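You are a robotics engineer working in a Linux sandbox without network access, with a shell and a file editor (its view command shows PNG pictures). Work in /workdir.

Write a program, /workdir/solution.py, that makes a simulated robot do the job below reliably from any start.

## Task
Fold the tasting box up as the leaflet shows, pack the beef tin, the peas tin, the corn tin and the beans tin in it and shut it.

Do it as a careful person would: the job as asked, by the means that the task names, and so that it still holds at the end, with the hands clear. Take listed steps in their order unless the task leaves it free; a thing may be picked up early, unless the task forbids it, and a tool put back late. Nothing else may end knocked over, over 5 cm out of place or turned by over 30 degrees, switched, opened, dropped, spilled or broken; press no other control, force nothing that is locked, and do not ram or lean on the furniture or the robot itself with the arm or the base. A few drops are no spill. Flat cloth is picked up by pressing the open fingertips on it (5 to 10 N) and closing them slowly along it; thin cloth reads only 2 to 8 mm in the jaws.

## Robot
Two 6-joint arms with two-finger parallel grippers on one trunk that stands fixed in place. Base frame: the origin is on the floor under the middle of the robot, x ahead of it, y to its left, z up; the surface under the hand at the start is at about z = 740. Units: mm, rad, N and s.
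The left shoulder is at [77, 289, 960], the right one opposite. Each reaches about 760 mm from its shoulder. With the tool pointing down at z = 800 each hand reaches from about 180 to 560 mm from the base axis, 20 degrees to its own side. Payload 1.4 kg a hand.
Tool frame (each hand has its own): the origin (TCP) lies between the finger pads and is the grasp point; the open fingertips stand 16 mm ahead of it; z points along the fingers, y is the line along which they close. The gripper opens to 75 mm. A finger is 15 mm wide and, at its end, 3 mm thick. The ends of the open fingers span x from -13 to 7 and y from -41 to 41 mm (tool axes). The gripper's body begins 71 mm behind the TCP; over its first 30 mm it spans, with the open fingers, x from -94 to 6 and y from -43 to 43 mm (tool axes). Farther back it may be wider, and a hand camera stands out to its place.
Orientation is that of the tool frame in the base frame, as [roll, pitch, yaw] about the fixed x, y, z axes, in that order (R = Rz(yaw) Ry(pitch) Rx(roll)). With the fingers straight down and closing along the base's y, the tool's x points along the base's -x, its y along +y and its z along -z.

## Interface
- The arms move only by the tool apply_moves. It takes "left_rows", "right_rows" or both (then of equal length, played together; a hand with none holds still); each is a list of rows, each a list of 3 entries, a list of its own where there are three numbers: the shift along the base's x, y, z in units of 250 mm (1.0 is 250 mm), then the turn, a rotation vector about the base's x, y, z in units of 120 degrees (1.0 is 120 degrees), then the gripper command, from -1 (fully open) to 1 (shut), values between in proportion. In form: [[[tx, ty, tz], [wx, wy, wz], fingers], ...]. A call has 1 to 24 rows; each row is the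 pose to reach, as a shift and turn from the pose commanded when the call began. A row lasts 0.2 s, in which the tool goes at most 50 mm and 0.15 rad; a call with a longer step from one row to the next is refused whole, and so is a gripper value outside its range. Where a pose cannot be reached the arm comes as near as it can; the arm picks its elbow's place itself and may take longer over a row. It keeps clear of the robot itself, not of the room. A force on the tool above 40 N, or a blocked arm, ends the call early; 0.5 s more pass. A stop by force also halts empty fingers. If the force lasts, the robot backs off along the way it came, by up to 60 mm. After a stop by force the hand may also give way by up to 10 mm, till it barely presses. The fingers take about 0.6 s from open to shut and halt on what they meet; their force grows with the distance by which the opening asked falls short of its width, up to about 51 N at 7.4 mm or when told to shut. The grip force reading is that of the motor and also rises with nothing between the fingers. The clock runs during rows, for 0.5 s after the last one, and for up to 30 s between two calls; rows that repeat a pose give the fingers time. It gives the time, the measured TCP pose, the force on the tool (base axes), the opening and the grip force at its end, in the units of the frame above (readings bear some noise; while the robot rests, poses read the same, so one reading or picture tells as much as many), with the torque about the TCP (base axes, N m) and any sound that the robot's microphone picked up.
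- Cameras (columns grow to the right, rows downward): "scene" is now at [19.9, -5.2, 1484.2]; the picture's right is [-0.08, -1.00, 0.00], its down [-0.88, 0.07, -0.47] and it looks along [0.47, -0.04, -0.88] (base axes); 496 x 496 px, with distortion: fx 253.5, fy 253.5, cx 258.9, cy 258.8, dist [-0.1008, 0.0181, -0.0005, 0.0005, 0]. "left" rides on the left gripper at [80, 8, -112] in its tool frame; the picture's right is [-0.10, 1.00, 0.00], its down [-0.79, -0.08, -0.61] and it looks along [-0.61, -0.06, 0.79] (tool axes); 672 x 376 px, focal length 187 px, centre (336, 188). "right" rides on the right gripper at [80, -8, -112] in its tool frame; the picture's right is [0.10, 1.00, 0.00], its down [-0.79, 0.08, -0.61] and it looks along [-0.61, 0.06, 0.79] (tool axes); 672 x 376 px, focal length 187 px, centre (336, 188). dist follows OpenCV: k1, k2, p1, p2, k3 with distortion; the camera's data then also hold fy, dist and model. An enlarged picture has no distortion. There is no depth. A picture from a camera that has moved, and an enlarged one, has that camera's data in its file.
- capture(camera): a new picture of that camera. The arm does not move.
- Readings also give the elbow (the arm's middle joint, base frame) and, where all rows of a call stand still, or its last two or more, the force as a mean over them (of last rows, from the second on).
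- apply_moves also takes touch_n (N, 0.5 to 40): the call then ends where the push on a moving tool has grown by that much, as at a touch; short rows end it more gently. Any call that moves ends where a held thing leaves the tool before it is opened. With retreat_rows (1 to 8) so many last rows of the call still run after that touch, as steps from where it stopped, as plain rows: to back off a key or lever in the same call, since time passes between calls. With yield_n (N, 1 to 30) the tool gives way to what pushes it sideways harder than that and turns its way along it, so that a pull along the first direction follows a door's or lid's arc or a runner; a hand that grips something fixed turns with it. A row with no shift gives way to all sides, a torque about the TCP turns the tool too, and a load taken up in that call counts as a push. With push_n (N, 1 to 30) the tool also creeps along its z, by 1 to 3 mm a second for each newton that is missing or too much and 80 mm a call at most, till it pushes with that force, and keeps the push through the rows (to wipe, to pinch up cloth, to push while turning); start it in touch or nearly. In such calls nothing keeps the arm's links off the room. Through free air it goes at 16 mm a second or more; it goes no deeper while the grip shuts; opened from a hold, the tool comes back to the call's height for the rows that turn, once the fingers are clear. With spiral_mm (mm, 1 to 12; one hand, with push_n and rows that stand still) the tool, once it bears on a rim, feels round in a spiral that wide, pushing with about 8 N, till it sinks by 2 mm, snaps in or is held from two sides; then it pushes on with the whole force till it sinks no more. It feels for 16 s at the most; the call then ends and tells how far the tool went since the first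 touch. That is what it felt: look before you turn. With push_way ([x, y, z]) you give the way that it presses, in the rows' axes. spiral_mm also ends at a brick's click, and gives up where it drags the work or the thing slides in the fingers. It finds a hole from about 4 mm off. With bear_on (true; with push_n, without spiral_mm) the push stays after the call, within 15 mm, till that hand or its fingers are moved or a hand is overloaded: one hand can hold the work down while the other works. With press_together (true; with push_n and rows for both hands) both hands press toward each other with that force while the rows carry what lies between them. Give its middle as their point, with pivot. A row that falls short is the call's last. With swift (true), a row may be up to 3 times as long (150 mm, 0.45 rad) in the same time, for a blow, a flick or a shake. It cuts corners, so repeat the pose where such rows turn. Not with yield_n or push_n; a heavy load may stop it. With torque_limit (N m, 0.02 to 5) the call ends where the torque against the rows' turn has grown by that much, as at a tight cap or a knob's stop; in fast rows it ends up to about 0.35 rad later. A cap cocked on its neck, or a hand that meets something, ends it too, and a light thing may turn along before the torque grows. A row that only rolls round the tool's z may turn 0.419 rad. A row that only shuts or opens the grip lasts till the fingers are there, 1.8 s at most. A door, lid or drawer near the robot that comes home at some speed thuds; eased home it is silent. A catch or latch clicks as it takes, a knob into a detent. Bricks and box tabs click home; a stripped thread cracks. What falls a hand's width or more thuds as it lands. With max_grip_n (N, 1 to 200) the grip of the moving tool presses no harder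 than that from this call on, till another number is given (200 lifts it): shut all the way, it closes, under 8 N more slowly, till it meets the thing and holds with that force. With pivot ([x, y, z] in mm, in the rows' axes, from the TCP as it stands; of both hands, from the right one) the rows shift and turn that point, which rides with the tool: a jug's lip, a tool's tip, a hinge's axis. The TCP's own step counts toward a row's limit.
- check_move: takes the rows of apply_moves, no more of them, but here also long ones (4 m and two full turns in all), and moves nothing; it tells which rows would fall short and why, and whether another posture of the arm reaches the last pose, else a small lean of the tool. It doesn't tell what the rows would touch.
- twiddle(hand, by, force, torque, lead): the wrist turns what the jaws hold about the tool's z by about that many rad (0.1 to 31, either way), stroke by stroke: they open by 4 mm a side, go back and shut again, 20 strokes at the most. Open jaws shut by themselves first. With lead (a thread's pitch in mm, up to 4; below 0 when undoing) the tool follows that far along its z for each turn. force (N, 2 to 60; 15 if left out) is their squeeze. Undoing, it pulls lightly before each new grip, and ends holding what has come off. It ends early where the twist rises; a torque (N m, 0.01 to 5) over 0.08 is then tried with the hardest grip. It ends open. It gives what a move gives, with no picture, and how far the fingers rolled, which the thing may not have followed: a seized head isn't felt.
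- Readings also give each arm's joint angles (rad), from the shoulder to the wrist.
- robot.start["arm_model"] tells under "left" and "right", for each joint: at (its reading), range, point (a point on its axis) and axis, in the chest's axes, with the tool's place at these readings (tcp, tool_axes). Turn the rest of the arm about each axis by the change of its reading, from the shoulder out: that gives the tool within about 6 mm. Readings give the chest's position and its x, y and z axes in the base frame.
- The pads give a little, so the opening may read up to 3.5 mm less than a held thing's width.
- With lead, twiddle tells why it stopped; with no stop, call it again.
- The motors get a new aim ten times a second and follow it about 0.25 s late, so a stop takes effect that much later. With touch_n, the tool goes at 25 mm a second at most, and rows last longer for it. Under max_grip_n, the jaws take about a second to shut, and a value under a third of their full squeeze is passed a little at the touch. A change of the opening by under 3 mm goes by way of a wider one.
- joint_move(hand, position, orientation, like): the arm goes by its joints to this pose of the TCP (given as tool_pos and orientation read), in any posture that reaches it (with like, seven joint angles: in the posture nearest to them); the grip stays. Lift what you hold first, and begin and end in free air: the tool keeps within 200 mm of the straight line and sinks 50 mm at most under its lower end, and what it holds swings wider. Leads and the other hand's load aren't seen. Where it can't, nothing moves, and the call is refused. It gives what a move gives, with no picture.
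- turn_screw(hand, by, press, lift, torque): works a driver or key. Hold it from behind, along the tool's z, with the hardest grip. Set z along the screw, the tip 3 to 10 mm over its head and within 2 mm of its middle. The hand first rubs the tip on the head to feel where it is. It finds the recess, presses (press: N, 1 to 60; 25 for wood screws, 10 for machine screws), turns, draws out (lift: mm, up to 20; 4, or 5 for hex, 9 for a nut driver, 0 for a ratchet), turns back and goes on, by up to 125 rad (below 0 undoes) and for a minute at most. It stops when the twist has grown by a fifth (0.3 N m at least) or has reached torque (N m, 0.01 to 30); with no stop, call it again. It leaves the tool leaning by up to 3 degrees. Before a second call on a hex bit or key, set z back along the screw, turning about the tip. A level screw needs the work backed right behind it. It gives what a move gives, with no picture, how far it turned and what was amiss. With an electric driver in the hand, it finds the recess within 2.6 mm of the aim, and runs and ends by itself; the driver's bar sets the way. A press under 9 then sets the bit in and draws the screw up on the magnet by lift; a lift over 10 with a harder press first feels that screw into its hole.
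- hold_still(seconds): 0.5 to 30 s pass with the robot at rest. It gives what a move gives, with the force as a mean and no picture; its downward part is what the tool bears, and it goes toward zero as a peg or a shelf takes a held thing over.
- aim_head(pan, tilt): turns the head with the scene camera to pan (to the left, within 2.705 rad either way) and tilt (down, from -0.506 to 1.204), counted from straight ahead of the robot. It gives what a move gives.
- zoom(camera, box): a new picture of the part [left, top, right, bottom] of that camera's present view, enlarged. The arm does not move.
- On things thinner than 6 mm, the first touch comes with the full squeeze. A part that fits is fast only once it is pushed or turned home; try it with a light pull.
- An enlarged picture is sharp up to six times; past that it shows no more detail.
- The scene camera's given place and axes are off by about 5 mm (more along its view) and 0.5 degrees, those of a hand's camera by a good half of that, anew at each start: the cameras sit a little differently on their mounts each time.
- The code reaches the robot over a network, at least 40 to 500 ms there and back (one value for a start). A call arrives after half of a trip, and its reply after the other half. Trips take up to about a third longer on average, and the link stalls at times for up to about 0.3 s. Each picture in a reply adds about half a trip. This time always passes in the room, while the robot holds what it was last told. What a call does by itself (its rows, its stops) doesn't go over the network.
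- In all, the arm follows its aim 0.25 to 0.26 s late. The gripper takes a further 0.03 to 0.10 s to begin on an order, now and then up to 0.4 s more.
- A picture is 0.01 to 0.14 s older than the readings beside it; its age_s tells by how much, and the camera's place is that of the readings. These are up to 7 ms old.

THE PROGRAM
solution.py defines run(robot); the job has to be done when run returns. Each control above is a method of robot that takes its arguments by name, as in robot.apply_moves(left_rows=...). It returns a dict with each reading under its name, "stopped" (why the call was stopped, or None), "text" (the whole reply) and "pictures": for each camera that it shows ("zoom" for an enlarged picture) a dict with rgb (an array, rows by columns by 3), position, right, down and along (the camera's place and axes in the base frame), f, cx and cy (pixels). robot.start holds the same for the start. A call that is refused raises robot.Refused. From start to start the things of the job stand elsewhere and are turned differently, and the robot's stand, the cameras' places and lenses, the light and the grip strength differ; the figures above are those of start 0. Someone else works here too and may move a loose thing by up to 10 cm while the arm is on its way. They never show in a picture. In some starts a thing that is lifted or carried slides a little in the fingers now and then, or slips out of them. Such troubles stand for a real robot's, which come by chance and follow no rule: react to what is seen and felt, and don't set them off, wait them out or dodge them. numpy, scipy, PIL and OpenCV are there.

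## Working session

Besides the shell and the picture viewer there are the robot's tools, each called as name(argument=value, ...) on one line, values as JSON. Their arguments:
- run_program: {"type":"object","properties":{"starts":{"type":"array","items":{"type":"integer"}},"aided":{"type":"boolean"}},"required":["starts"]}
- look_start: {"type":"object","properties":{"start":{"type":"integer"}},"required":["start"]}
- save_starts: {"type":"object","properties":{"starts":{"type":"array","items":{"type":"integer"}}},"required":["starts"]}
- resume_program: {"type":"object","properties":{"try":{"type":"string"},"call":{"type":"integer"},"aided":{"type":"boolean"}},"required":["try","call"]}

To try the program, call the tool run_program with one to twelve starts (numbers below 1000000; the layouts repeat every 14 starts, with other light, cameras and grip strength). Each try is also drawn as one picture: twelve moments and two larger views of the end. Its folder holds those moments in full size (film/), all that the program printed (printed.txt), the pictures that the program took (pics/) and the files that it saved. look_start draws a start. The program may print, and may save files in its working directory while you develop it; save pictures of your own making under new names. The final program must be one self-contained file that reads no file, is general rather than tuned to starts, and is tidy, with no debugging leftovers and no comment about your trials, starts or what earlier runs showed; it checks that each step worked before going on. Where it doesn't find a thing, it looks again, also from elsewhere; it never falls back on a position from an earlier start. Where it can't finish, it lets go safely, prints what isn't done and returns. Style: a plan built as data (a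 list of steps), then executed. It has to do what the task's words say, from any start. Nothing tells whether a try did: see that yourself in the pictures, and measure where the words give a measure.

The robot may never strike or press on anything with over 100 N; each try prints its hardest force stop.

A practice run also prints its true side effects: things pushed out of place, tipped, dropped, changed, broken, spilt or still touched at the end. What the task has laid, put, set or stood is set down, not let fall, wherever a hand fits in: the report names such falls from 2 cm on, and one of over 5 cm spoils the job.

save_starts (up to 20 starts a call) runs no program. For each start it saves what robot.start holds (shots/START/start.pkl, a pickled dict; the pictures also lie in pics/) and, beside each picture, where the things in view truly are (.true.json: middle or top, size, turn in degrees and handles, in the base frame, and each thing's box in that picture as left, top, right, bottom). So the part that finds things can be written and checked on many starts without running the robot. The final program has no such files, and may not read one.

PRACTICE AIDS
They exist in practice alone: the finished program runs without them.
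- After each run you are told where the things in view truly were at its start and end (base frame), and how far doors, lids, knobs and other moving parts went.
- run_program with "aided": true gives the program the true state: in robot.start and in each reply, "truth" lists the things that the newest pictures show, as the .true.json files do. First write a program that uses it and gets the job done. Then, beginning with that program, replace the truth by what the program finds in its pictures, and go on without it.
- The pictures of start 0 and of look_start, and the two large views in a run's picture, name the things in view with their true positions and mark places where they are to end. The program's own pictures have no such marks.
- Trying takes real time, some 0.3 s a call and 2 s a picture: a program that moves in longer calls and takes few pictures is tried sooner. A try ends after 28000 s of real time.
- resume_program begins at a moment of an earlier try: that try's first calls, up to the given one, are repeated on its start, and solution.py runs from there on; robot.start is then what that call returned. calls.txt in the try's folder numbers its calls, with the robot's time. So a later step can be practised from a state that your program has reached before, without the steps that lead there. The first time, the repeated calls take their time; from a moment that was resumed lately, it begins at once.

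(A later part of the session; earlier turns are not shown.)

```bash
cd /workdir && cat src/d_job.py src/f_pack.py src/g_plan.py
```

```text
# ---------------------------------------------------------------- what the robot knows

# Balls that cover the hand and wrist: middle in the tool frame, counted from the tip, and radius.
HAND_BALLS = [((-10, 25, -20), 30), ((-10, -25, -20), 30), ((-35, 0, -65), 65), ((-45, 0, -110), 75),
              ((85, 0, -140), 40), ((30, 0, -160), 35), ((-44, 0, -180), 55), ((-44, 0, -250), 85)]
# Poses from which a hand's camera sees the blank: tip, lean, tilt and the camera's side.
SURVEY = [((120, 0, 100), 20, 0, 180), ((50, -10, 60), 22, 0, 180), ((0, -70, 80), 0, 0, 130),
          ((90, 45, 60), 0, 0, 180), ((110, 120, 60), 21, 12, 180), ((30, 120, 130), 20, 20, 270),
          ((30, 50, 120), 20, 45, 270), ((40, 0, 60), 0, 0, 270), ((10, -90, 80), 22, -15, 270),
          ((20, -60, 70), 25, 15, 270), ((20, -130, 60), 0, 18, 260), ((90, -100, 60), 25, 15, 300),
          ((30, -20, 70), 25, 5, 215), ((230, -60, 70), 0, 0, 230), ((250, 20, 80), 0, 0, 275)]


class Eyes:
    """Takes pictures and puts them where the cameras truly are."""

    def __init__(self, hands):
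        self.hands, self.whites = hands, {}
        self.head_turn, self.head_shift = np.eye(3), np.zeros(3)
        hands.call("aim_head", pan=0.0, tilt=1.1)
        self.overview = self.capture("scene")

    def capture(self, camera):
        return self.placed(camera, self.hands.call("capture", camera=camera)["pictures"][camera])

    def zoom(self, points, margin):
        """The head's enlarged picture of the part of the table round these points."""
        pixels = self.overview.project(points.reshape(-1, 3))
        low, high = pixels.min(axis=0), pixels.max(axis=0)
        half = (high - low).max() / 2 + margin * self.overview.scale(points.reshape(-1, 3).mean(axis=0))
        size = self.overview.brightness.shape[0]
        half = int(np.clip(half, size / 12, size / 2))
        left, top = np.clip((low + high) / 2 - half, 0, size - 2 * half).astype(int).tolist()
        reply = self.hands.call("zoom", camera="scene", box=[left, top, left + 2 * half, top + 2 * half])
        return self.placed("scene", reply["pictures"]["zoom"])

    def placed(self, camera, shot):
        picture = Picture(shot)
        picture.colours -= self.whites.setdefault(camera, picture.white())
        if camera == "scene":
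            picture.position = self.head_turn @ picture.position + self.head_shift
            picture.axes = self.head_turn @ picture.axes
            self.hide_arms(picture)
        else:
            read = self.hands.reading(camera)
            picture.fixing = read.axes.T @ (picture.position - read.point), read.axes.T @ picture.axes
            picture.joints, picture.read = self.hands.joints(camera), read
            picture.position, picture.axes = self.hand_camera(camera, picture)
        return picture

    def hand_camera(self, hand, picture):
        arm = self.hands.arms[hand]
        tool, turn = arm.corrected(picture.read, picture.joints, 1), matrix_of(arm.mount[3:])
        return (tool.point + tool.axes @ (turn @ picture.fixing[0] + arm.mount[:3]),
                tool.axes @ turn @ picture.fixing[1])

    def hide_arms(self, picture):
        for hand in HANDS:
            tool = self.hands.actual(hand)
            balls = [(tool.point + tool.axes @ middle, radius) for middle, radius in HAND_BALLS]
            balls += [(middle, 65) for middle in np.linspace(balls[-1][0], self.hands.reply[hand + "_elbow"], 7)]
            for middle, radius in balls:
                cv2.circle(picture.clear, picture.project(middle).astype(int).tolist(),
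                           int(radius * picture.scale(middle)), 0, -1)

    def calibrate(self, box, head_view, views):
        """Find the arms' offsets, the camera mounts and head's place that make all views of the
        flat blank agree. Gives the blank's pose and how many views of each hand were used."""
        arms = self.hands.arms
        priors = np.tile(np.r_[0.012, 0.012, 0.012, 0.05, 0.03, 0.02, [12] * 3, 0.012, [2.5] * 3, [0.005] * 3], 2)

        def adopt(values):
            for hand, part in zip(HANDS, np.split(values[3:] * priors, 2)):
                arms[hand].adopt(part)
            return Box(*(box.pose + values[:3]))

        def gap(blank, seen, position, axes, lever):
            turn = blank.axes @ seen[1] @ axes.T
            return np.r_[blank.origin + blank.axes @ seen[0] + turn @ lever - position - lever, 150 * rotvec(turn)]

        def residuals(values):
            blank = adopt(values)
            gaps = [gap(blank, head_seen, head_view.position, head_view.axes, np.zeros(3)) / [6, 6, 8, 1.3, 1.3, 1.3]]
            for hand, picture, seen in sights:
                position, axes = self.hand_camera(hand, picture)
                gaps.append(gap(blank, seen, position, axes, picture.read.point - position) / 1.1)
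            return np.concatenate(gaps + [values[3:]])

        head_seen = camera_over_blank(head_view, box, (16, 8, 4, 3))
        if head_seen is None:
            raise Hitch("the blank's outline is not clear from the head")
        values, blank = np.zeros(3 + len(priors)), box
        for reaches in ((28, 16, 8, 4, 3), (8, 4, 3)):
            sights = []
            for hand, picture in views:
                picture.position, picture.axes = self.hand_camera(hand, picture)
                if (seen := camera_over_blank(picture, blank, reaches)) is not None:
                    sights.append((hand, picture, seen))
            values = least_squares(residuals, values, loss="soft_l1", f_scale=2, max_nfev=15).x
            blank = adopt(values)
        turn = blank.axes @ head_seen[1] @ head_view.axes.T
        shift = blank.origin + blank.axes @ head_seen[0] - turn @ head_view.position
        self.head_turn, self.head_shift = turn @ self.head_turn, turn @ self.head_shift + shift
        self.overview = self.capture("scene")
        return blank, min(sum(sight[0] == hand for sight in sights) for hand in HANDS)


class Job:
    """The hands, the eyes and what was last seen."""

    def __init__(self, robot):
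        self.hands = Hands(robot)
        self.hands.park()
        self.eyes = Eyes(self.hands)
        self.edge = front_edge(self.eyes.overview)
        self.box = search_box(self.eyes.overview, Box(400, 0, 0), 180)
        self.tins, self.notes, self.locked = {}, {}, {}
        self.tolerance = 6

    def box_pictures(self, *boxes, margin=35):
        corners = np.concatenate([slab.reshape(-1, 3) for box in boxes for slab in box.slabs().values()])
        pictures = [self.eyes.zoom(corners, margin)]
        for picture in pictures:
            front = picture.project(np.array([(x, y, TABLE) for x in (60, self.edge + 5) for y in (-400, 400)]))
            cv2.fillConvexPoly(picture.clear, cv2.convexHull(front.astype(np.int32)), 0)
        return pictures

    def side_view(self):
        """The box from low on its right, where a lid that stands ajar shows against the table."""
        self.hands.approach("right", self.box.way("right", (200, -10, 60), pointing(40), NEAR))
        picture = self.eyes.capture("right")
        self.hands.park()
        table = picture.canvas()
        picture.paint(table, np.array([(x, y, TABLE) for x in (self.edge + 5, 650) for y in (self.box.pose[1] - 150, 560)]))
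        picture.clear *= table > 127
        return picture

    def glance(self, shape):
        """The box as it looks while a hand hides much of it and should hold its creases at `shape`."""
        guesses = [self.box, Box(*self.box.pose, {**self.box.angles, **shape})]
        pictures = self.box_pictures(*guesses)
        return max((fit_box(pictures, guess, dict.fromkeys(shape, 0.5)) for guess in guesses), key=lambda found: found[1])[0]

    def see_box(self, shape=None, views=()):
        """Measure the box's pose and the creases in `shape`, which may have come to the angles
        given there. Search for the box if it is not where it was."""
        shape = {crease: angle for crease, angle in (shape or {}).items() if crease not in self.locked}
        shapes = [self.box.angles] + [{**self.box.angles, **shape}] * bool(shape)
        moved = dict.fromkeys(shape, 0.5)
        if not self.locked:
            moved["back wall"] = 2  # the lid's end may ride up on something flat
        bent = {crease: 5 for crease, angle in self.box.angles.items() if angle and crease not in self.locked}
        for prices in (moved, {**bent, **moved}):
            for search in (False, True):
                guesses = [Box(*self.box.pose, angles) for angles in shapes]
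                if search:
                    overview = self.eyes.capture("scene")
                    guesses = [search_box(overview, guess, 60) for guess in guesses]
                pictures = self.box_pictures(*guesses, margin=80 if search else 35) + list(views)
                box, _ = max((fit_box(pictures, guess, prices) for guess in guesses), key=lambda found: found[1])
                if misfit(pictures[0], box) < self.tolerance:
                    self.box = box
                    return box
        raise Hitch("the box is not seen in the shape it should have")

    def tin_pictures(self, missing):
        """Pictures in which to look for the tins that are still missing, the likeliest first."""
        for sign in (1, -1):
            places = [self.tins[name].centre for name in missing if name in self.tins]
            if places := [place for place in places if sign * place[1] > 0]:
                yield self.eyes.zoom(np.array(places), 110)
        for y in (250, -200):
            yield self.eyes.zoom(np.array([450.0, y, TABLE]), 300)
        for hand in HANDS:
            self.hands.approach(hand, Box(330, 0, 0).way(hand, (260, 0, 150), pointing(), NEAR))
            picture = self.eyes.capture(hand)
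            self.hands.park()
            yield picture

    def tin_in(self, picture, name):
        """The tin as the picture shows it, on the table or on the box's floor, or None."""
        tin = lying_tin(picture, name, TABLE)
        if tin is not None and np.all(np.abs(self.box.local("right", tin.centre)[:2]) < (85, 72)):
            return lying_tin(picture, name, TABLE + CARD)
        return tin

    def see_tins(self, names):
        missing = list(names)
        pictures = self.tin_pictures(missing)
        while missing:
            if (picture := next(pictures, None)) is None:
                raise Hitch(f"the {missing[0]} is not to be seen")
            for name in list(missing):
                if (tin := self.tin_in(picture, name)) is not None:
                    self.tins[name] = tin
                    missing.remove(name)

# ---------------------------------------------------------------- packing

SLOT_U, BACK_ROW, FRONT_ROW = 37.5, 37.0, -23.0
GRIP_DEPTH = 11.0


def in_tray(job, name):
    u, v, _ = job.box.local("right", job.tins[name].centre)
    return abs(u) < 85 and abs(v) < 72


def extent(job, name, hand="right"):
    """Least and greatest (u, v) of a tin."""
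    tin = job.tins[name]
    corners = np.array([job.box.local(hand, corner) for corner in tin.centre + (TIN_CORNERS * TIN) @ tin.axes.T])
    return corners.min(axis=0)[:2], corners.max(axis=0)[:2]


def packed(job, name):
    """Whether the tin lies in a quarter of the tray, clear of where the wings and the tuck flap go."""
    low, high = extent(job, name)
    return (in_tray(job, name) and low[0] > -76 and high[0] < 76 and low[1] > -57 and np.all(high - low < (73, 61))
            and (low[0] > -2 or high[0] < 2) and (low[1] > 2 or high[1] < 10))


def free_slot(job, hand, name):
    """(u, v) for the next tin on that hand's side, keeping clear of those already in,
    and the v at which to lower it, so that the fingers miss the back ear."""
    others = [extent(job, other, hand) for other in job.tins if other != name and in_tray(job, other)]
    same_side = [(low[1], high[1]) for low, high in others if low[0] + high[0] > 0]
    behind = [front for front, back in same_side if front + back > 10]
    v = np.clip(min(behind) - 34, FRONT_ROW - 6, FRONT_ROW + 1) if behind else BACK_ROW
    beside = [high[0] for low, high in others if low[0] + high[0] < 0 and abs(low[1] + high[1] - 2 * v) < 90]
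    return np.clip(max(beside, default=-10) + 40, SLOT_U, SLOT_U + 3), v, v if same_side else v - 8


def grasp_of(job, hand, tin, gap):
    """Fingers down on either side of the tin, in the easier of the two ways round."""
    arm = job.hands.arms[hand]
    ways = [Way(tin.centre + UP * (TIN[2] / 2 - GRIP_DEPTH), tool_axes(DOWN, sign * tin.axes[:, 0]), gap)
            for sign in (1, -1)]
    return min(ways, key=lambda way: 10 * arm.posture(way)[1] + abs(arm.posture(way)[0][5]))


def tin_in_hand(job, hand, name):
    """How the tin sits between the fingers: its middle and its axes in the tool frame."""
    picture, tool = job.eyes.capture(hand), job.hands.actual(hand)

    def seat(values):
        return Tin(np.array([values[0], 0, values[1] + TIN[2] / 2 - GRIP_DEPTH]),
                   spin((0, 1, 0), np.radians(values[2])) @ np.diag([1, -1, -1]))

    def in_room(values):
        return Tin(tool.point + tool.axes @ seat(values).centre, tool.axes @ seat(values).axes)

    tin, quality = fit_tin(picture, name, in_room, np.zeros(3), np.diag([1, 0.7, 1.5]))
    if quality < 0.4 or not 45 < tool.gap < 58:
        raise Hitch(f"the {name} is not seen between the fingers")
    return Tin(tool.axes.T @ (tin.centre - tool.point), tool.axes.T @ tin.axes)


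def put_down(hands, hand, way, gap):
    """Lower what the hand holds till it bears, and let go unless it bears well above `way`."""
    hands.go(hand, way.raised(9), step=10, rest=1, carrying=True)
    hands.press(hand, 4, carrying=True)
    if hands.actual(hand).point[2] > way.point[2] + 7:
        raise Hitch("the tin has come down on something")
    hands.grip(hand, gap)
    hands.go(hand, hands.aim[hand].raised(70), step=20)


def pack_tin(job, name):
    hands, box = job.hands, job.box
    hand = "left" if box.local("right", job.tins[name].centre)[0] < 0 else "right"
    gap = 62 if in_tray(job, name) else STROKE
    grasp = grasp_of(job, hand, job.tins[name], gap)
    hands.approach(hand, grasp.raised(55), clearance=110)
    seen = job.tin_in(job.eyes.capture(hand), name)
    if seen is None or norm(seen.centre - job.tins[name].centre) > 25:
        raise Hitch(f"the {name} is not where it was")
    grasp = grasp_of(job, hand, seen, gap)
    sag = hands.settle(hand, grasp.raised(22), step=15)
    hands.go(hand, grasp.moved(sag), step=8, rest=1)
    hands.grip(hand, 0)
    u, v, entry = free_slot(job, hand, name)
    try:
        carried = grasp.opened(0)
        beside = [] if in_tray(job, name) else [box.way(hand, (150, entry, 38), pointing(), OUTWARD)]
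        path = [carried.raised(29), *beside]
        over = box.way(hand, (u, entry, 72), pointing(), OUTWARD)
        hands.go(hand, [*path, path[-1].raised(33), over], step=25, rest=1, carrying=True)
        seat = tin_in_hand(job, hand, name)

        def holding(v, w):
            level = box.way(hand, (u, v, w + TIN[2] / 2), pointing(), OUTWARD)
            axes = level.axes @ np.diag([1, -1, -1]) @ seat.axes.T
            return Way(level.point - axes @ seat.centre, axes)

        placing = hands.settle(hand, holding(entry, 56), step=10, carrying=True)
        hands.go(hand, holding(entry, 30).moved(placing), step=10, carrying=True)
        placing = hands.settle(hand, holding(entry, 28), sag=placing, step=10, carrying=True) * (1, 1, 0)
        hands.go(hand, holding(entry, 16).moved(placing), step=10, carrying=True)
        put_down(hands, hand, holding(v, CARD).moved(placing), 57)
        job.tins[name] = Tin(box.origin + box.vector(hand, (u, v, CARD + TIN[2] / 2)), box.axes)
    except Hitch:
        if hands.aim[hand].gap == 0 and hands.reading(hand).gap > 40:
            here = hands.aim[hand]
            hands.go(hand, [here.raised(max(0, TABLE + 80 - here.point[2])), carried.raised(70), carried.raised(25)])
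            put_down(hands, hand, carried.raised(15), gap)
        raise


# ---------------------------------------------------------------- shutting

def lid_slope(box):
    return box["back wall"] + box["lid"]


def draw_lid_over(job, hand):
    """Hook the far finger behind the lid's end and push the lid over by its outer face, till the tuck flap
    hangs over the front wall, just under the near finger. The other hand pins the box by that wall's top."""
    hands, wall, lid = job.hands, job.box["back wall"], job.box["lid"]
    box = hold_down(job, OTHER[hand], (71, -69), pointing(45, -17), compass(162), 8, height=48)

    def hook(slope, off=2, gap=STROKE):
        upright = min(90, max(wall, slope - lid))
        lean, tilt = np.interp(slope, (35, 90), (36, 22)), np.interp(slope, (35, 70, 95, 150), (5, 12, 12, 5))
        v, w = on_lid(upright, slope - upright, 136)
        down = max(slope, 90 + tilt)
        point = 10, v - 26 * cos(down) + off * sin(down), w - 26 * sin(down) - off * cos(down)
        return box.way(hand, point, pointing(lean, tilt), OUTWARD, gap, finger=(0, 1, 0))

    behind = hook(wall + lid, 24)
    hands.approach(hand, behind.backed(90), clearance=230)
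    hands.go(hand, behind, step=20, rest=1)
    hands.go(hand, hook(wall + lid, 0), step=8)
    for slopes in (range(40, 111, 10), (120, 130, 140, 150, 156)):
        hands.go(hand, [hook(max(slope, wall + lid)) for slope in slopes], step=12, rest=1)
        seen = job.glance({"back wall": 90, "lid": slopes[-1] - 90})
        if lid_slope(seen) < slopes[-1] - 25:
            raise Hitch("the lid has not come along with the finger")
        job.box = Box(*seen.pose, job.box.angles)
    sag = hands.settle(hand, hook(156), step=5)
    hands.go(hand, hook(156, gap=44).moved(sag), rest=3)


def shut_lid(job):
    """Draw the lid over and push its tuck flap in behind the front wall with the near finger,
    while the other hand keeps the box from sliding."""
    hands, hand, helper = job.hands, "right", "left"
    draw_lid_over(job, hand)
    box = job.box

    def backstop(u, v, w):
        return box.way(helper, (u, v, w), pointing(28, 5), OUTWARD)

    def on_tuck(slope, fold):
        v, w = on_lid(90, slope - 90, 136)
        down = slope + fold
        point = 8, v + 24 * cos(down) + 3 * sin(down), w + 24 * sin(down) - 3 * cos(down)
        return box.way(hand, point, pointing(22, 20), OUTWARD, 40, finger=(0, -1, 0))

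    hands.go(helper, hands.aim[helper].backed(70), slack=50)
    hands.anchor(helper)
    hands.go(helper, [backstop(150, 92, 110), backstop(40, 92, 40), backstop(4, 92, 14)], rest=1)
    hands.settle(helper, backstop(4, 89, 10), step=5)
    hands.press(helper, 15, bear_on=True)
    extra = np.zeros(3)
    for slope, fold, tries in ((156, 74, 1), (157, 88, 2), (158, 107, 4), (164, 107, 3), (168, 101, 2)):
        way = on_tuck(slope, fold)
        for _ in range(tries):
            hands.go(hand, way.moved(extra), step=5, rest=1, slack=60)
            _, v, w = box.axes.T @ (way.point - hands.fingertip(hand, way))
            if max(abs(v), abs(w)) < 1.5 or tries == 1:
                break
            push = np.clip(1.6 * v, -8, 8)
            extra = extra + box.axes @ (0, push, np.clip(0.8 * w, -8, 8) + 0.35 * push)
    hands.go(hand, hands.aim[hand].moved(0.7 * hands.lag(hand)), step=5, rest=1)

    here = hands.aim[helper]
    hands.go(helper, [here.moved(box.vector(helper, step)) for step in ((0, 12, 20), (60, 25, 90))])
    hands.park([helper])
    for tilt, v, w in ((10, -28, 63), (0, -28, 63), (-10, -27, 62), (-20, -24, 60), (-22, -22, 54)):
        hands.go(hand, box.way(hand, (10, v, w), pointing(22, tilt), OUTWARD, 40, finger=(0, 1, 0)), step=4, rest=1)
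    hands.go(hand, hands.aim[hand].raised(25), step=4)


def press_lid(job):
    """Press the lid down near its front till it lies level with the walls."""
    hands, hand = job.hands, "right"
    way = job.box.way(hand, (0, -35, 49), pointing(15), OUTWARD)
    hands.approach(hand, way.raised(50))
    for height in (6, 2, -1, -4, -7, -10):
        hands.go(hand, way.raised(height), step=4, rest=1)
        if hands.actual(hand).point[2] < way.point[2]:
            break
    hands.go(hand, way.raised(30), step=6)
    job.notes["pressed"] = True


# ---------------------------------------------------------------- the plan

# act(job, *arguments) does the step and done(job) tells whether it holds. `shape` names the
# creases that it moves, with the angles at which they should come to rest; `place` gives
# the x at which the box has to lie for it; `tins` are the tins to look at afterwards, and
# `aside` asks for a look from the side as well. The steps in `needs` have to hold at each try.
Step = namedtuple("Step", "name act arguments done shape place tins tries aside needs",
                  defaults=({}, None, (), 4, False, ()))


def blank_place(job):
    """The ears on the table, and the front flap far enough from the robot's body."""
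    return max(436, job.edge + 155)


def tray_place(job):
    """Near enough to reach behind the lid."""
    return max(336, job.edge + 64)


def shutting_place(job):
    """Near enough to reach behind the lid, with all of the box on the table."""
    return max(336, job.edge + 88)


def within(**limits):
    return lambda job: all(low <= job.box[name.replace("_", " ")] <= high for name, (low, high) in limits.items())


def fold_step(name, act, hand, crease, rest, low, high, place, also=(), flap=None):
    crease = f"{hand} {crease}"
    return Step(name.format(hand), act, (hand, flap) if flap else (hand,), within(**{crease: (low, high)}),
                {crease: rest, **{f"{hand} {other}": angle for other, angle in also}}, place)


PLAN = [
    Step("take the bearings of the hands", take_bearings, (), lambda job: job.notes.get("views used", 0) >= 8),
    *[fold_step("fold up the {} side", fold_flap, hand, "side", 85, 77, 115, blank_place,
                (("front ear", -15), ("back ear", -15)), SIDE) for hand in HANDS[::-1]],
    *[step for hand in HANDS[::-1] for step in (
        fold_step("fold in the {} front ear", fold_front_ear, hand, "front ear", 67, 55, 130, blank_place,
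                  (("side", 80),)),
        fold_step("fold in the {} back ear", fold_back_ear, hand, "back ear", 92, 84, 130, blank_place,
                  (("side", 78),)))],
    Step("raise the front wall", raise_front, (), within(front_wall=(32, 100)), {"front wall": 43}, blank_place),
    Step("roll the inner wall down into its slots", roll_front, (), lambda job: bool(job.locked),
         SPRUNG_BACK, blank_place, aside=True, needs=("raise the front wall",)),
    *[fold_step("fold the lid's {} wing", fold_flap, hand, "wing", 94, 87, 120, tray_place, (), WING) for hand in HANDS[::-1]],
    Step("raise the back wall", raise_back, (), within(back_wall=(22, 100)), {"back wall": 31}, tray_place),
    Step("fold the tuck flap", fold_tuck, (), within(tuck=(54, 110)), {"back wall": 28, "tuck": 65}, tray_place,
         needs=("raise the back wall",)),
    *[Step("pack the " + name, pack_tin, (name,), lambda job, name=name: packed(job, name), {}, tray_place, (name,), 6)
      for name in TIN_COLOURS],
    Step("shut the lid", shut_lid, (), lambda job: lid_slope(job.box) > 160, SHUT, shutting_place, aside=True),
    Step("press the lid home", press_lid, (), lambda job: "pressed" in job.notes and lid_slope(job.box) > 177,
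         SHUT, aside=True, needs=("shut the lid",)),
]


def free_hand(hands, hand):
    """Let go of whatever the fingers pinch or straddle, and rise clear of it."""
    gap = hands.reading(hand).gap
    if hands.aim[hand].gap < 1 and gap > 40:
        hands.press(hand, 4)
    if 1 < gap < STROKE - 5:
        hands.grip(hand, min(STROKE, gap + 25))
    here = hands.aim[hand]
    clear = here.backed(25).raised(max(0, TABLE + 60 - here.point[2]))
    if gap > 1:
        hands.go(hand, [clear, clear.opened(STROKE).raised(max(0, TABLE + 210 - clear.point[2]))], slack=90)
    else:
        hands.go(hand, clear, slack=90)


def succeeds(action, *arguments):
    try:
        action(*arguments)
    except Hitch as hitch:
        print("while withdrawing:", hitch)
        return False
    return True


def withdraw(hands):
    """Free and park both hands. A hand that is held up tries again once the other has gone."""
    busy = [hand for hand in HANDS[::-1] if not hands.parked(hand)]
    caught = [hand for hand in busy if not succeeds(free_hand, hands, hand)]
    if caught or not succeeds(hands.park):
        for hand in 2 * sorted(busy, key=lambda hand: hand in caught):
            if not hands.parked(hand) and succeeds(free_hand, hands, hand):
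                succeeds(hands.park, [hand])


def make_ready(job, step):
    """See that the tins are out of the way and in reach, and that the box lies where the step needs it."""
    def astray():
        return np.any(np.abs(job.box.pose - (step.place(job), 0, 0)) > (16, 28, 8))

    if astray() or step.tins or not job.tins:
        job.see_tins([name for name in TIN_COLOURS if name not in job.tins or not in_tray(job, name)])
    for _ in range(10):
        if tin_errands(job):
            move_tin_aside(job)
        elif astray():
            slide_box(job, step.place(job) - 4)
        else:
            return
    raise Hitch("the box and the tins will not stay where they are slid")


def perform(job, step):
    for _ in range(step.tries):
        if job.tins and step.done(job):
            return True
        if not all(perform(job, earlier) for earlier in PLAN if earlier.name in step.needs):
            return False
        try:
            if step.place:
                make_ready(job, step)
            step.act(job, *step.arguments)
        except Hitch as hitch:
            print(f"{step.name}: {hitch}")
        withdraw(job.hands)
        try:
            job.see_box(step.shape, [job.side_view()] if step.aside else [])
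            job.see_tins(step.tins)
        except Hitch as hitch:
            print(f"{step.name}: {hitch}")
        if step.done(job):
            return True
    return False


def run(robot):
    job = Job(robot)
    for index, step in enumerate(PLAN):
        if not perform(job, step):
            print("Not done:", "; ".join(later.name for later in PLAN[index:]))
            return
    print("The box is folded, packed and shut.")
```

```bash
cd /workdir && cat src/c_vision.py; cat s2.py; cat lg.sh
```

```text
# ---------------------------------------------------------------- pictures

class Picture:
    """A camera's picture with its place; `colours` and `brightness` are given per pixel."""

    def __init__(self, shot):
        self.position = np.array(shot["position"], float)
        self.axes = Rotation.from_matrix(np.column_stack([shot["right"], shot["down"], shot["along"]])).as_matrix()
        self.focal = np.array([shot["f"], shot.get("fy", shot["f"])])
        self.centre = np.array([shot["cx"], shot["cy"]]) - 0.5
        self.distortion = shot.get("dist")
        self.rgb = cv2.GaussianBlur(shot["rgb"].astype(np.float32), (0, 0), 0.6)
        self.brightness = self.rgb.mean(axis=2)
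        self.colours = np.log((self.rgb[..., ::2] + 8) / (self.rgb[..., 1:2] + 8))
        self.clear = np.ones_like(self.brightness)

    def project(self, points, position=None, axes=None):
        position, axes = (self.position, self.axes) if position is None else (position, axes)
        rays = (points - position) @ axes
        plane = rays[..., :2] / np.maximum(rays[..., 2:], 1.0)
        if self.distortion is not None:
            k1, k2, p1, p2, k3 = self.distortion
            x, y, r = plane[..., 0], plane[..., 1], (plane ** 2).sum(axis=-1)
            scale = 1 + k1 * r + k2 * r ** 2 + k3 * r ** 3
            plane = np.stack([x * scale + 2 * p1 * x * y + p2 * (r + 2 * x * x),
                              y * scale + p1 * (r + 2 * y * y) + 2 * p2 * x * y], axis=-1)
        return self.centre + self.focal * plane

    def scale(self, point):
        """Pixels per mm at that point."""
        return self.focal[0] / max(1.0, (point - self.position) @ self.axes[:, 2])

    def sample(self, layer, pixels):
        pixels = pixels.astype(np.float32)
        return cv2.remap(layer, pixels[..., 0], pixels[..., 1], cv2.INTER_LINEAR)

    def from_above(self, layer, height, cell):
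        """The layer on a level grid over the table (rows along x, columns along y), and the grid."""
        x, y = np.meshgrid(np.arange(60, 880, cell), np.arange(-600, 640, cell), indexing="ij")
        grid = np.stack([x, y, np.full(x.shape, height)], axis=-1)
        return self.sample(layer, self.project(grid)), grid

    def paint(self, canvas, points, value=255):
        """Fill the convex hull of the points' image."""
        pixels = np.clip(self.project(points.reshape(-1, 3)), -4000, 4000)
        cv2.fillConvexPoly(canvas, cv2.convexHull((16 * pixels).round().astype(np.int32)), value, cv2.LINE_AA, 4)

    def canvas(self):
        return np.zeros(self.brightness.shape, np.uint8)

    def white(self):
        return np.median(self.colours[self.brightness > np.percentile(self.brightness, 75)], axis=0)

    def likeness(self, colour):
        """From -1 to 1: whether a pixel has the hue of `colour` and about half its strength or more."""
        colour = np.float32(colour)
        share = self.colours @ colour / (colour @ colour)
        astray = np.linalg.norm(self.colours - share[..., None] * colour, axis=2) / norm(colour)
        return np.clip(3 * (share - 0.3 - astray), -1, 1) * self.clear


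def climb(score, start, moves, scales):
    """Pattern search: the nearby values with the best score, and that score."""
    best, top = np.array(start, float), score(start)
    for scale in scales:
        for _ in range(8):
            before = top
            for move in [sign * scale * move for move in moves for sign in (1, -1)]:
                while (value := score(best + move)) > top:
                    best, top = best + move, value
            if top == before:
                break
    return best, top


# ---------------------------------------------------------------- seeing the flat blank

def outline_marks():
    """Points along the blank's longer edges and their outward normals, in the box frame."""
    points, normals = [], []
    for a, b in zip(BLANK_OUTLINE, np.roll(BLANK_OUTLINE, -1, axis=0)):
        length, (du, dv) = norm(b - a), unit(b - a)
        if length >= 12:
            for along in np.linspace(2.5, length - 2.5, int(length / 4)):
                points.append((a[0] + du * along, a[1] + dv * along, CARD))
                normals.append((dv, -du, 0))
    return np.array(points), np.array(normals)


def card_edges(picture, pixels, normals, reach):
    """Where card gives way to the table along each normal, and whether it does."""
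    along = np.arange(-reach - 3, reach + 3.1, 0.5)
    probes = pixels[:, None] + normals[:, None] * along[:, None]
    blue, bright, brown = (picture.sample(layer, probes) for layer in (
        np.ascontiguousarray(picture.rgb[..., 2]), picture.brightness,
        picture.colours[..., 0] - picture.colours[..., 1]))
    rise = (blue[:, 7:-5] - blue[:, 5:-7]) * (
        (brown[:, :-12] - brown[:, 12:] > 0.2) & (bright[:, :-12] > 45) & (bright[:, 12:] > 60))
    return pixels + normals * along[6:-6][rise.argmax(axis=1), None], rise.max(axis=1) > 5


def camera_over_blank(picture, box, reaches):
    """The camera's place and axes in the box frame, from the flat blank's outline, or None."""
    points, normals = outline_marks()
    points, normals = box.origin + points @ box.axes.T, normals @ box.axes.T
    points[((picture.position - points) * normals).sum(axis=1) > 0, 2] -= CARD
    tangents = np.cross(UP, normals)

    def camera(change):
        return picture.position + change[:3], matrix_of(change[3:] / 100) @ picture.axes

    change = np.zeros(6)
    for reach in reaches:
        pixels = picture.project(points, *camera(change))
        across = (picture.project(points + tangents, *camera(change)) - pixels)[:, ::-1] * (-1, 1)
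        across /= np.linalg.norm(across, axis=1, keepdims=True) + 1e-9
        edges, found = card_edges(picture, pixels, across, reach)
        if found.sum() < 60:
            return None
        fit = least_squares(lambda x: np.r_[((picture.project(points, *camera(x)) - edges) * across)
                                            .sum(axis=1)[found], 0.03 * x],
                            change, loss="cauchy", f_scale=max(0.5, reach / 6))
        change = fit.x
    position, axes = camera(change)
    good = (np.abs(fit.fun) < 1).sum() > max(60, 0.7 * found.sum())
    return (box.axes.T @ (position - box.origin), box.axes.T @ axes) if good else None


# ---------------------------------------------------------------- seeing the box

RANGES = {"side": (0, 115), "ear": (-50, 130), "wall": (0, 100), "top": (-10, 100),
          "lid": (-15, 100), "tuck": (-10, 110), "wing": (0, 120)}


def card_layer(picture):
    """From -1 (table) to 1 (card); 0 on the tins, labels and all."""
    red, blue = picture.colours[..., 0], picture.colours[..., 1]
    share = (red - blue) / (CARD_COLOUR[0] - CARD_COLOUR[1])
    coloured = np.uint8((red > 0.55) | (red < -0.2) | (blue < -0.75)) * np.uint8(picture.clear)
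    label = np.ones((int(42 * picture.focal[0] / (picture.position[2] - TABLE)),) * 2)
    tins = cv2.morphologyEx(cv2.medianBlur(coloured, 5), cv2.MORPH_CLOSE, label) & (np.abs(share) < 0.55)
    return np.float32(np.clip(4 * (share - 0.55), -1, 1) * picture.clear * (coloured | tins == 0))


def rim_layer(picture):
    """High where the dark flutes show in a cut edge."""
    around = cv2.medianBlur(picture.brightness.astype(np.uint8), 15).astype(np.float32) + 5
    darker = cv2.GaussianBlur(np.abs(1 - (picture.brightness + 5) / around), (0, 0), 0.8)
    return np.float32((np.clip(darker / 0.12, 0, 2) - 0.7) * picture.clear)


def fluted_edges():
    """For each panel, the corners at which its cut edges across the flutes begin."""
    return {name: [i for i, (a, b) in enumerate(zip(panel.outline, panel.outline[1:] + panel.outline[:1]))
                   if abs(b[1] - a[1]) > 1.5 * abs(b[0] - a[0]) and max(abs(a[0]), abs(b[0])) > 100]
            for name, panel in PANELS.items()}


FLUTED = fluted_edges()


def draw_box(picture, box):
    """The box as the picture should show it: where there is card, and where fluted edges."""
    card, rims = picture.canvas(), picture.canvas()
    for name, slab in sorted(box.slabs().items(), key=lambda item: item[1][..., 2].max()):
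        picture.paint(card, slab)
        picture.paint(rims, slab, 0)
        for i in FLUTED[name]:
            rim = slab[:, [i, (i + 1) % slab.shape[1]]]
            if np.cross(rim[0, 1] - rim[0, 0], rim[1, 0] - rim[0, 0]) @ unit(picture.position - rim[0, 0]) > 0:
                picture.paint(rims, rim)
    return card, rims


def fit_box(pictures, guess, prices):
    """The box that suits the pictures best, and its score. Its pose is all but free, and so are
    the creases in `prices`, each at that price for a degree off the guess."""
    creases = list(prices)
    layers = [(picture, card_layer(picture), rim_layer(picture), 255 * picture.scale(guess.origin) ** 2)
              for picture in pictures]
    start = np.r_[guess.pose, [guess[crease] for crease in creases]]

    limits = np.reshape([RANGES[crease.split()[-1]] for crease in creases], (-1, 2)).T

    def build(values):
        return Box(*values[:3], {**guess.angles, **dict(zip(creases, np.clip(values[3:], *limits)))})

    def score(values):
        total = -np.dot([10, 10, 10, *prices.values()], np.abs(values - start))
        for picture, card_seen, rims_seen, area in layers:
            card, rims = draw_box(picture, build(values))
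            total += (np.vdot(card_seen, np.float32(card)) + np.vdot(rims_seen, np.float32(rims))) / area
        return total

    singles = np.diag([1, 1, 0.4] + [1.5] * len(creases))
    pairs = [singles[3 + i] - singles[3 + creases.index(PANELS[crease].parent)]
             for i, crease in enumerate(creases) if PANELS[crease].parent in creases]
    values, _ = climb(score, start, singles[:3], (4, 2))
    for i, crease in 2 * list(enumerate(creases, 3)):
        tries = [np.r_[values[:i], angle, values[i + 1:]] for angle in np.arange(*limits[:, i - 3], 3)]
        values = max(tries + [values], key=score)
    values, top = climb(score, values, [*singles, *pairs], (2, 1, 0.5, 0.25))
    return build(values), top


def misfit(picture, box):
    """By how much the card's outline is off the box's, on average; large if too little shows."""
    card, _ = draw_box(picture, box)
    width = 2 * int(8 * picture.scale(box.origin)) + 1
    band = (cv2.morphologyEx(card, cv2.MORPH_GRADIENT, np.ones((width, width))) > 127) & (picture.clear > 0)
    wrong = band & (card_layer(picture) * (card - 127.5) < -64)
    return 16 * wrong.sum() / band.sum() if band.sum() > 300 * width * picture.scale(box.origin) / 2 else 16.0


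def search_box(picture, shape, sweep):
    """The rough pose of a box like `shape`, wherever it lies, turned from that by up to `sweep`."""
    cell = 4.0
    seen, grid = picture.from_above(card_layer(picture), TABLE + CARD, cell)
    card, _ = picture.from_above(np.float32(draw_box(picture, shape)[0] > 127), TABLE + CARD, cell)
    middle = (shape.origin[1::-1] - grid[0, 0, 1::-1]) / cell
    best = (-np.inf,)
    for turn in range(-sweep, sweep + 1, 4):
        warp = cv2.getRotationMatrix2D(tuple(middle), turn, 1)
        warp[:, 2] += 90 - middle
        inside = cv2.warpAffine(card, warp, (181, 181))
        ring = cv2.dilate(inside, np.ones((9, 9))) - inside
        match = cv2.filter2D(seen, -1, inside / inside.sum() - ring / ring.sum(), borderType=cv2.BORDER_CONSTANT)
        best = max(best, (match.max(), *grid.reshape(-1, 3)[match.argmax(), :2], shape.pose[2] + turn))
    return Box(best[1], best[2], (best[3] + 180) % 360 - 180, shape.angles)


def front_edge(picture):
    """The x of the table's front edge: the farthest place where the view turns much lighter all across."""
    seen, grid = picture.from_above(np.ascontiguousarray(picture.rgb[..., 2]), TABLE, 3.0)
    seen = np.log(seen[:102, np.abs(grid[0, :, 1] - 100) < 250] + 8)
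    rise = np.percentile(seen[6:] - seen[:-6], 65, axis=1)
    last = np.flatnonzero(rise >= 0.35 * rise.max()).max()
    rise[:max(0, last - 8)] = 0
    return float(grid[rise.argmax() + 3, 0, 0])


# ---------------------------------------------------------------- seeing the tins

def fit_tin(picture, name, build, start, moves):
    """The tin, of those that `build` makes of some values, that suits the picture best,
    and how well its coloured top and its white label do, from -1 to 1."""
    like = np.float32(picture.likeness(TIN_COLOURS[name]))
    lettered = np.maximum(like, -0.1)

    def drawn(tin):
        parts = picture.canvas(), picture.canvas(), picture.canvas()
        for part, corners in zip(parts, (TIN_CORNERS * TIN_TOP, TIN_CORNERS[4:] * TIN_TOP, TIN_CORNERS[4:] * TIN_LABEL)):
            picture.paint(part, tin.centre + corners @ tin.axes.T)
        return cv2.subtract(parts[0], parts[1]), cv2.subtract(parts[1], parts[2]), parts[2]

    def score(values):
        sides, rim, _ = drawn(build(values))
        return np.vdot(like, np.float32(rim)) + 0.5 * np.vdot(lettered, np.float32(sides))

    tin = build(climb(score, start, moves, (8, 4, 2, 1, 0.5, 0.25))[0])
    sides, rim, label = ((part > 127) & (picture.clear > 0) for part in drawn(tin))
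    scale = picture.scale(tin.centre)
    if min(rim.sum(), label.sum()) < 500 * scale ** 2:
        return tin, -1.0
    body = sides | rim
    around = (cv2.dilate(np.uint8(body), np.ones((2 * int(8 * scale) + 1,) * 2)) > 0) & ~body
    paper = (np.linalg.norm(picture.colours, axis=2) < 0.25) & (picture.brightness > 0.8 * picture.brightness[rim].mean())
    return tin, float(min((like[rim].mean() - like[around].mean()) / 2, 2.5 * paper[label].mean()))


def lying_tin(picture, name, base):
    """The tin lying on a surface at height `base`, wherever the picture shows it, or None."""
    cell = 2.0
    seen, grid = picture.from_above(np.float32(picture.likeness(TIN_COLOURS[name]) > 0), base + TIN[2], cell)
    radius = np.hypot(*np.mgrid[-32:33, -32:33]) * cell
    kernel = np.float32(np.select([radius < 17, radius < 42, radius < 50, radius < 64], [-1.5, 1, 0, -1]))
    match = cv2.filter2D(seen, -1, kernel)
    for _ in range(3):
        peak = grid.reshape(-1, 3)[match.argmax()]
        match[np.linalg.norm(grid - peak, axis=2) < 50] = -np.inf
        tin, quality = max((fit_tin(picture, name, lambda v: Tin(np.r_[v[:2], base + TIN[2] / 2], yawed(v[2])),
                                    np.r_[peak[:2], yaw], np.diag([1, 1, 2])) for yaw in (0, 60, 120)),
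                           key=lambda found: found[1])
        if quality > 0.45:
            return tin
    return None


import re,glob,sys,collections
res=collections.defaultdict(list)
for f in sorted(glob.glob('runs/077_start*/log.txt')+glob.glob('runs/081_start*/log.txt')):
    ang={}; step=''; pend=None
    for l in open(f):
        if l.startswith('==='): step=l[4:].split(' (')[0]
        if 'SEE' in l: new={k:int(t) for k,s,t in re.findall(r' ([A-Z]+)=(-?\d+)/(-?\d+)',l)}
        else: new={k:int(v) for k,v in re.findall(r' ([A-Z]+)=(-?\d+)',l)}
        h='L' if 'left' in step else 'R'
        if 'fold in' in step and re.search(r'fold_(back_|front):',l) and pend is None: pend=(ang.get(h+'S'),)
        ang.update(new)
        if pend and 'SEE' in l:
            e=h+('BE' if 'back' in step else 'FE'); res[e].append((pend[0],ang[e])); pend=None
for k,v in res.items(): print(k,' '.join('%d%s'%(s,'' if e>55 else '!') for s,e in sorted(v)))
#!/bin/bash
# lg.sh run_start from-pattern [lines]  : compact log view
grep -v "take_beari\|park:\|withdraw" /workdir/runs/$1/log.txt | grep -A${3:-40} -m1 -- "$2" | sed 's/ |$//' | cut -c1-${4:-150}
```

```bash
cd /workdir && cat src/z_dev.py; python3 s2.py | tail -60
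```

```text
# ================================================================ DEV ONLY
import pickle, sys, time, traceback
from PIL import Image
LOG=open("log.txt","w"); T0=time.time(); DEV=dict(n=0,truth={},shots=[],last={},rec=[],job=None)
def log(*a): print(*a,file=LOG,flush=True)
I=lambda a:str(np.round(a).astype(int).tolist()).replace(" ","")
F1=lambda a:"["+",".join("%.1f"%x for x in a)+"]"
AB=lambda n:"LID" if n=="lid" else "TK" if n=="tuck" else "".join(w[0] for w in n.split()).upper()
def tname(n): return n.replace("tasting box ","").replace("lid wing","wing").replace("lid flap","tuck")
def tangles(): return {n:t["now"] for n,t in DEV["truth"].items() if "now" in t and n in PANELS}
def tpose():
    b=DEV["truth"].get("tasting box"); return None if b is None else np.array([*b["centre"][:2],(b["yaw"]+270)%360-180])
def caller():
    f=sys._getframe(2)
    while f.f_code.co_name in("call","_call","move","go","settle","approach","press","grip","lift","anchor","capture","zoom","<lambda>","in_reach","placed","<listcomp>","<genexpr>"): f=f.f_back
    return "%s:%d"%(f.f_code.co_name[:10],f.f_lineno)
_call=Hands.call
def call(s,control,**kw):
    short=""
    if control=="apply_moves" and CHECK:
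        DEV["n"]+=1; c=s.robot.check_move(**{k:v for k,v in kw.items() if k.endswith("_rows")})
        if "every row is in reach" not in c["text"]: short=" SHORT "+c["text"][:170].replace("\n"," ")
    DEV["n"]+=1
    t0=time.time()
    try: r=_call(s,control,**kw); DEV.setdefault("spent",{}); DEV["spent"][control]=DEV["spent"].get(control,0)+time.time()-t0
    except Hitch as e: log("[%d] %s REFUSED %s"%(DEV["n"],caller(),str(e)[:150])); raise
    for t in r.get("truth") or []: DEV["truth"][tname(t["name"])]=t
    if control=="apply_moves": DEV["pending"]=("[%d] %s"%(DEV["n"],caller()),[k[:-5] for k in kw if k.endswith("_rows")],short,r)
    return r
Hands.call=call
_lag=Hands.lag; _rebase=Hands.rebase
def flush(s):
    if not DEV.get("pending"): return
    o,hs,short,r=DEV.pop("pending"); job=DEV["job"]; box=getattr(job,"box",None) or Box(400,0,0)
    for h in hs: o+=" %s p%s e%s F%s o%.0f"%(h[0],I(box.local("right",s.actual(h).point)),I(box.axes.T@_lag(s,h)),I(box.axes.T@np.array(r[h+"_force"])),r[h+"_opening"])
    a=tangles(); o+=" |"+"".join(" %s=%.0f"%(AB(n),v) for n,v in a.items() if abs(v-DEV["last"].get(n,0))>1.5)
    DEV["last"].update({n:v for n,v in a.items() if abs(v-DEV["last"].get(n,0))>1.5})
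    p=tpose()
    if p is not None and np.abs(p-DEV["last"].get("pose",0)).max()>1.5: DEV["last"]["pose"]=p; o+=" box%s"%I(p)
    for n in TIN_COLOURS:
        if n in DEV["truth"]:
            c=np.array(DEV["truth"][n]["centre"])
            if np.abs(c-DEV["last"].setdefault(n,c)).max()>3: DEV["last"][n]=c; o+=" %s%s"%(n[:-4],I(c-(0,0,750)))
    log(o+(" STOP "+r["stopped"][:110] if r["stopped"] else "")+(" HEARD "+r["heard"] if r.get("heard") else "")+short)
def lag(s,h): flush(s); return _lag(s,h)
def rebase(s,h,gap=None): flush(s); return _rebase(s,h,gap)
Hands.lag=lag; Hands.rebase=rebase
def pack_picture(p,shot):
    return dict(jpg=cv2.imencode(".png",shot["rgb"])[1],shot={k:v for k,v in shot.items() if k!="rgb"},position=p.position,axes=p.axes,clear=np.packbits(p.clear>0),white=p.white_used,camera=p.camera)
_placed=Eyes.placed
def placed(s,camera,shot):
    p=_placed(s,camera,shot); p.shot=shot; p.white_used=s.whites[camera]; p.camera=camera; DEV["pic"]=p; return p
Eyes.placed=placed
def record(kind,pics,**kw):
    with open("rec.pkl","ab") as f: pickle.dump(dict(kind=kind,n=DEV["n"],pics=[pack_picture(p,p.shot) for p in pics],truth=dict(DEV["truth"]),**kw),f)
_bp=Job.box_pictures
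def box_pictures(s,*b,**k): DEV["bp"]=_bp(s,*b,**k); return DEV["bp"]
Job.box_pictures=box_pictures
_see=Job.see_box
def see_box(s,shape=None,views=()):
    DEV["job"]=s; before=s.box; t0=time.time(); fail=None
    try: _see(s,shape,views)
    except Hitch as e: fail=e
    b=s.box; a=tangles(); p=tpose(); record("box",DEV["bp"]+list(views),before=(before.pose,before.angles),shape=shape,after=(b.pose,b.angles),fail=bool(fail))
    log("[%d] SEE%s %s%s mis%.1f"%(DEV["n"]," FAILED" if fail else "",F1(b.pose),"" if p is None else " d"+F1(b.pose-p),misfit(DEV["bp"][0],b)),
        " ".join("%s=%.0f"%(AB(n),v)+("/%.0f"%a[n] if n in a else "") for n,v in b.angles.items() if n in (shape or {}) or abs(v-a.get(n,v))>4),"%.0fs"%(time.time()-t0))
    if TRUE_ANGLES and a:
        s.box=fit_box(DEV["bp"],Box(*(p+DEV.get("gauge",0) if fail else b.pose),{**b.angles,**a}),{})[0]; DEV["gauge"]=s.box.pose-p; return s.box
    if fail: raise fail
    return b
Job.see_box=see_box
_gl=Job.glance
def glance(s,shape):
    b=_gl(s,shape); a=tangles(); p=tpose(); record("glance",DEV["bp"],before=(s.box.pose,s.box.angles),shape=shape,after=(b.pose,b.angles),fail=False)
    log("[%d] GLANCE %s%s mis%.1f"%(DEV["n"],F1(b.pose),"" if p is None else " d"+F1(b.pose-p),misfit(DEV["bp"][0],b))," ".join("%s=%.0f/%.0f"%(AB(n),b[n],a.get(n,-99)) for n in shape)); return b
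Job.glance=glance
_tin_in=Job.tin_in
def tin_in(s,picture,name):
    t=_tin_in(s,picture,name); record("tin",[picture],name=name,found=None if t is None else tuple(t)); g=DEV["truth"].get(name)
    yaw=lambda t:np.degrees(np.arctan2(t.axes[1,0],t.axes[0,0]))
    if t is not None or picture.camera!="scene": log("[%d] TIN %s %s"%(DEV["n"],name[:-4],picture.camera),"none" if t is None else I([*t.centre[:2],yaw(t)])+(" d"+F1([*(t.centre-g["centre"]),(yaw(t)-g["yaw"]+90)%180-90]) if g else ""))
    if t is None and TRUE_TINS and g and picture.camera!="scene": t=Tin(np.array(g["centre"])+np.r_[DEV.get("gauge",np.zeros(3))[:2],0],yawed(g["yaw"]))
    return t
Job.tin_in=tin_in
_tih=tin_in_hand
def tin_in_hand(job,hand,name):
    try: t=_tih(job,hand,name); log("   seat",F1(t.centre),"pitch %.1f"%np.degrees(np.arcsin(t.axes[2,0]))); return t
    finally: record("held",[DEV["pic"]],name=name,tool=tuple(job.hands.actual(hand)))
_cal=Eyes.calibrate
def calibrate(s,box,head_view,views):
    t0=time.time(); record("cal",[head_view]+[p for _,p in views],views=[(h,p.fixing,p.joints,tuple(p.read)) for h,p in views],box=box.pose,model=s.hands.robot.start["arm_model"],chest=s.hands.robot.start["chest position"])
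    b,used=_cal(s,box,head_view,views); p=tpose()
    log("CAL used",used,"blank d",None if p is None else F1(b.pose-p),*["%s off%s t%s s%.1f"%(h[0],F1(np.degrees(a.offsets)),I(a.shift),100*a.stretch[0]) for h,a in s.hands.arms.items()],"%.0fs"%(time.time()-t0))
    if TIPS:
        for h in HANDS:
            s.hands.approach(h,Box(330,0,0).way(h,(150,0,150),pointing(),OUTWARD,75)); q=s.placed(h,s.hands.call("zoom",camera=h,box=[260,130,412,215])["pictures"]["zoom"]); record("tips",[q],hand=h,tool=tuple(s.hands.actual(h))); s.hands.park()
    return b,used
Eyes.calibrate=calibrate
def stored_bearings(job):
    m=DEV["model"]; c=(CALS or {}).get(str([round(x,2) for x in m["left"]["at"]+m["right"]["at"]]))
    if c is None: return take_bearings(job)
    for k,a in job.hands.arms.items(): a.adopt(np.concatenate(c["arms"][k])); job.hands.rebase(k); job.hands.anchor(k)
    job.eyes.head_turn,job.eyes.head_shift=map(np.array,c["head"]); job.eyes.overview=job.eyes.capture("scene"); job.notes["views used"]=15; job.tolerance=2; job.see_box()
PLAN[0]=PLAN[0]._replace(act=stored_bearings)
_perform=perform
def perform(job,step):
    DEV["job"]=job; log("=== %s (call %d, %.0f s real, %.0f s robot)"%(step.name,DEV["n"],time.time()-T0,job.hands.reply["time"]))
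    with open("state.pkl","ab") as f: pickle.dump(dict(step=step.name,n=DEV["n"],arms={h:(a.offsets,a.shift,a.stretch,a.mount) for h,a in job.hands.arms.items()},model=DEV["model"],whites=job.eyes.whites,head=(job.eyes.head_turn,job.eyes.head_shift),edge=job.edge,box=(job.box.pose,job.box.angles),tins={n:tuple(t) for n,t in job.tins.items()},notes=job.notes,locked=job.locked),f)
    ok=_perform(job,step._replace(tries=min(step.tries,TRIES)))
    if STOP_AFTER and STOP_AFTER in step.name: log("stopped for practice"); return False
    return ok
_print=print
def print(*a,**k):
    if "file" not in k: log("!!",*a)
    _print(*a,**k)
_run=run
def run(robot):
    global PLAN
    try:
        if RESUME:
            st=RESUME; A=np.array; robot.start["arm_model"]=DEV["model"]=st["model"]; DEV["n"]=st["n"]; job=Job.__new__(Job); job.hands=h=Hands(robot); job.eyes=e=Eyes.__new__(Eyes)
            for k,a in h.arms.items(): a.adopt(np.concatenate(st["arms"][k])); h.rebase(k,min(75,h.reply[k+"_opening"])); h.anchor(k)
            e.hands=h; e.whites={k:np.float32(v) for k,v in st["whites"].items()}; e.head_turn,e.head_shift=map(A,st["head"]); e.overview=e.capture("scene")
            job.edge=st["edge"]; job.tolerance=2; job.box=Box(*st["box"][0],st["box"][1]); job.tins={n:Tin(*map(A,t)) for n,t in st["tins"].items()}; job.notes=st["notes"]; job.locked=st.get("locked",{})
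            for step in PLAN[[s.name for s in PLAN].index(st["step"]):]:
                if not perform(job,step): break
        else: DEV["model"]=robot.start["arm_model"]; _run(robot)
    except Exception: log(traceback.format_exc()); raise
    log("spent",{k:round(v) for k,v in DEV["spent"].items()},"cpu %.0f"%time.process_time())
    log("END call %d, %.0f s real"%(DEV["n"],time.time()-T0),{AB(n):round(v) for n,v in tangles().items()})
RFE 78 80 80 80 80 80 81 82 82 83 83 83 84 84 84 84 84 85 86 86 86 87 87 88
RBE 74 75 75 75 75 76 76 77 77 78 78 78 78 78 79 79 79 79 80 80 80 81 82 82
LFE 78 78 80 80 80 81 81 81 82 83 83 83 84 85 85 85 85 86 87 87 87 87 88 88
LBE 74 74 74 75 75 76! 76 76 77 77 78! 78 79 79 79 79 80! 80 81! 81 81 81 81 81 82 83 85 87! 87!
```

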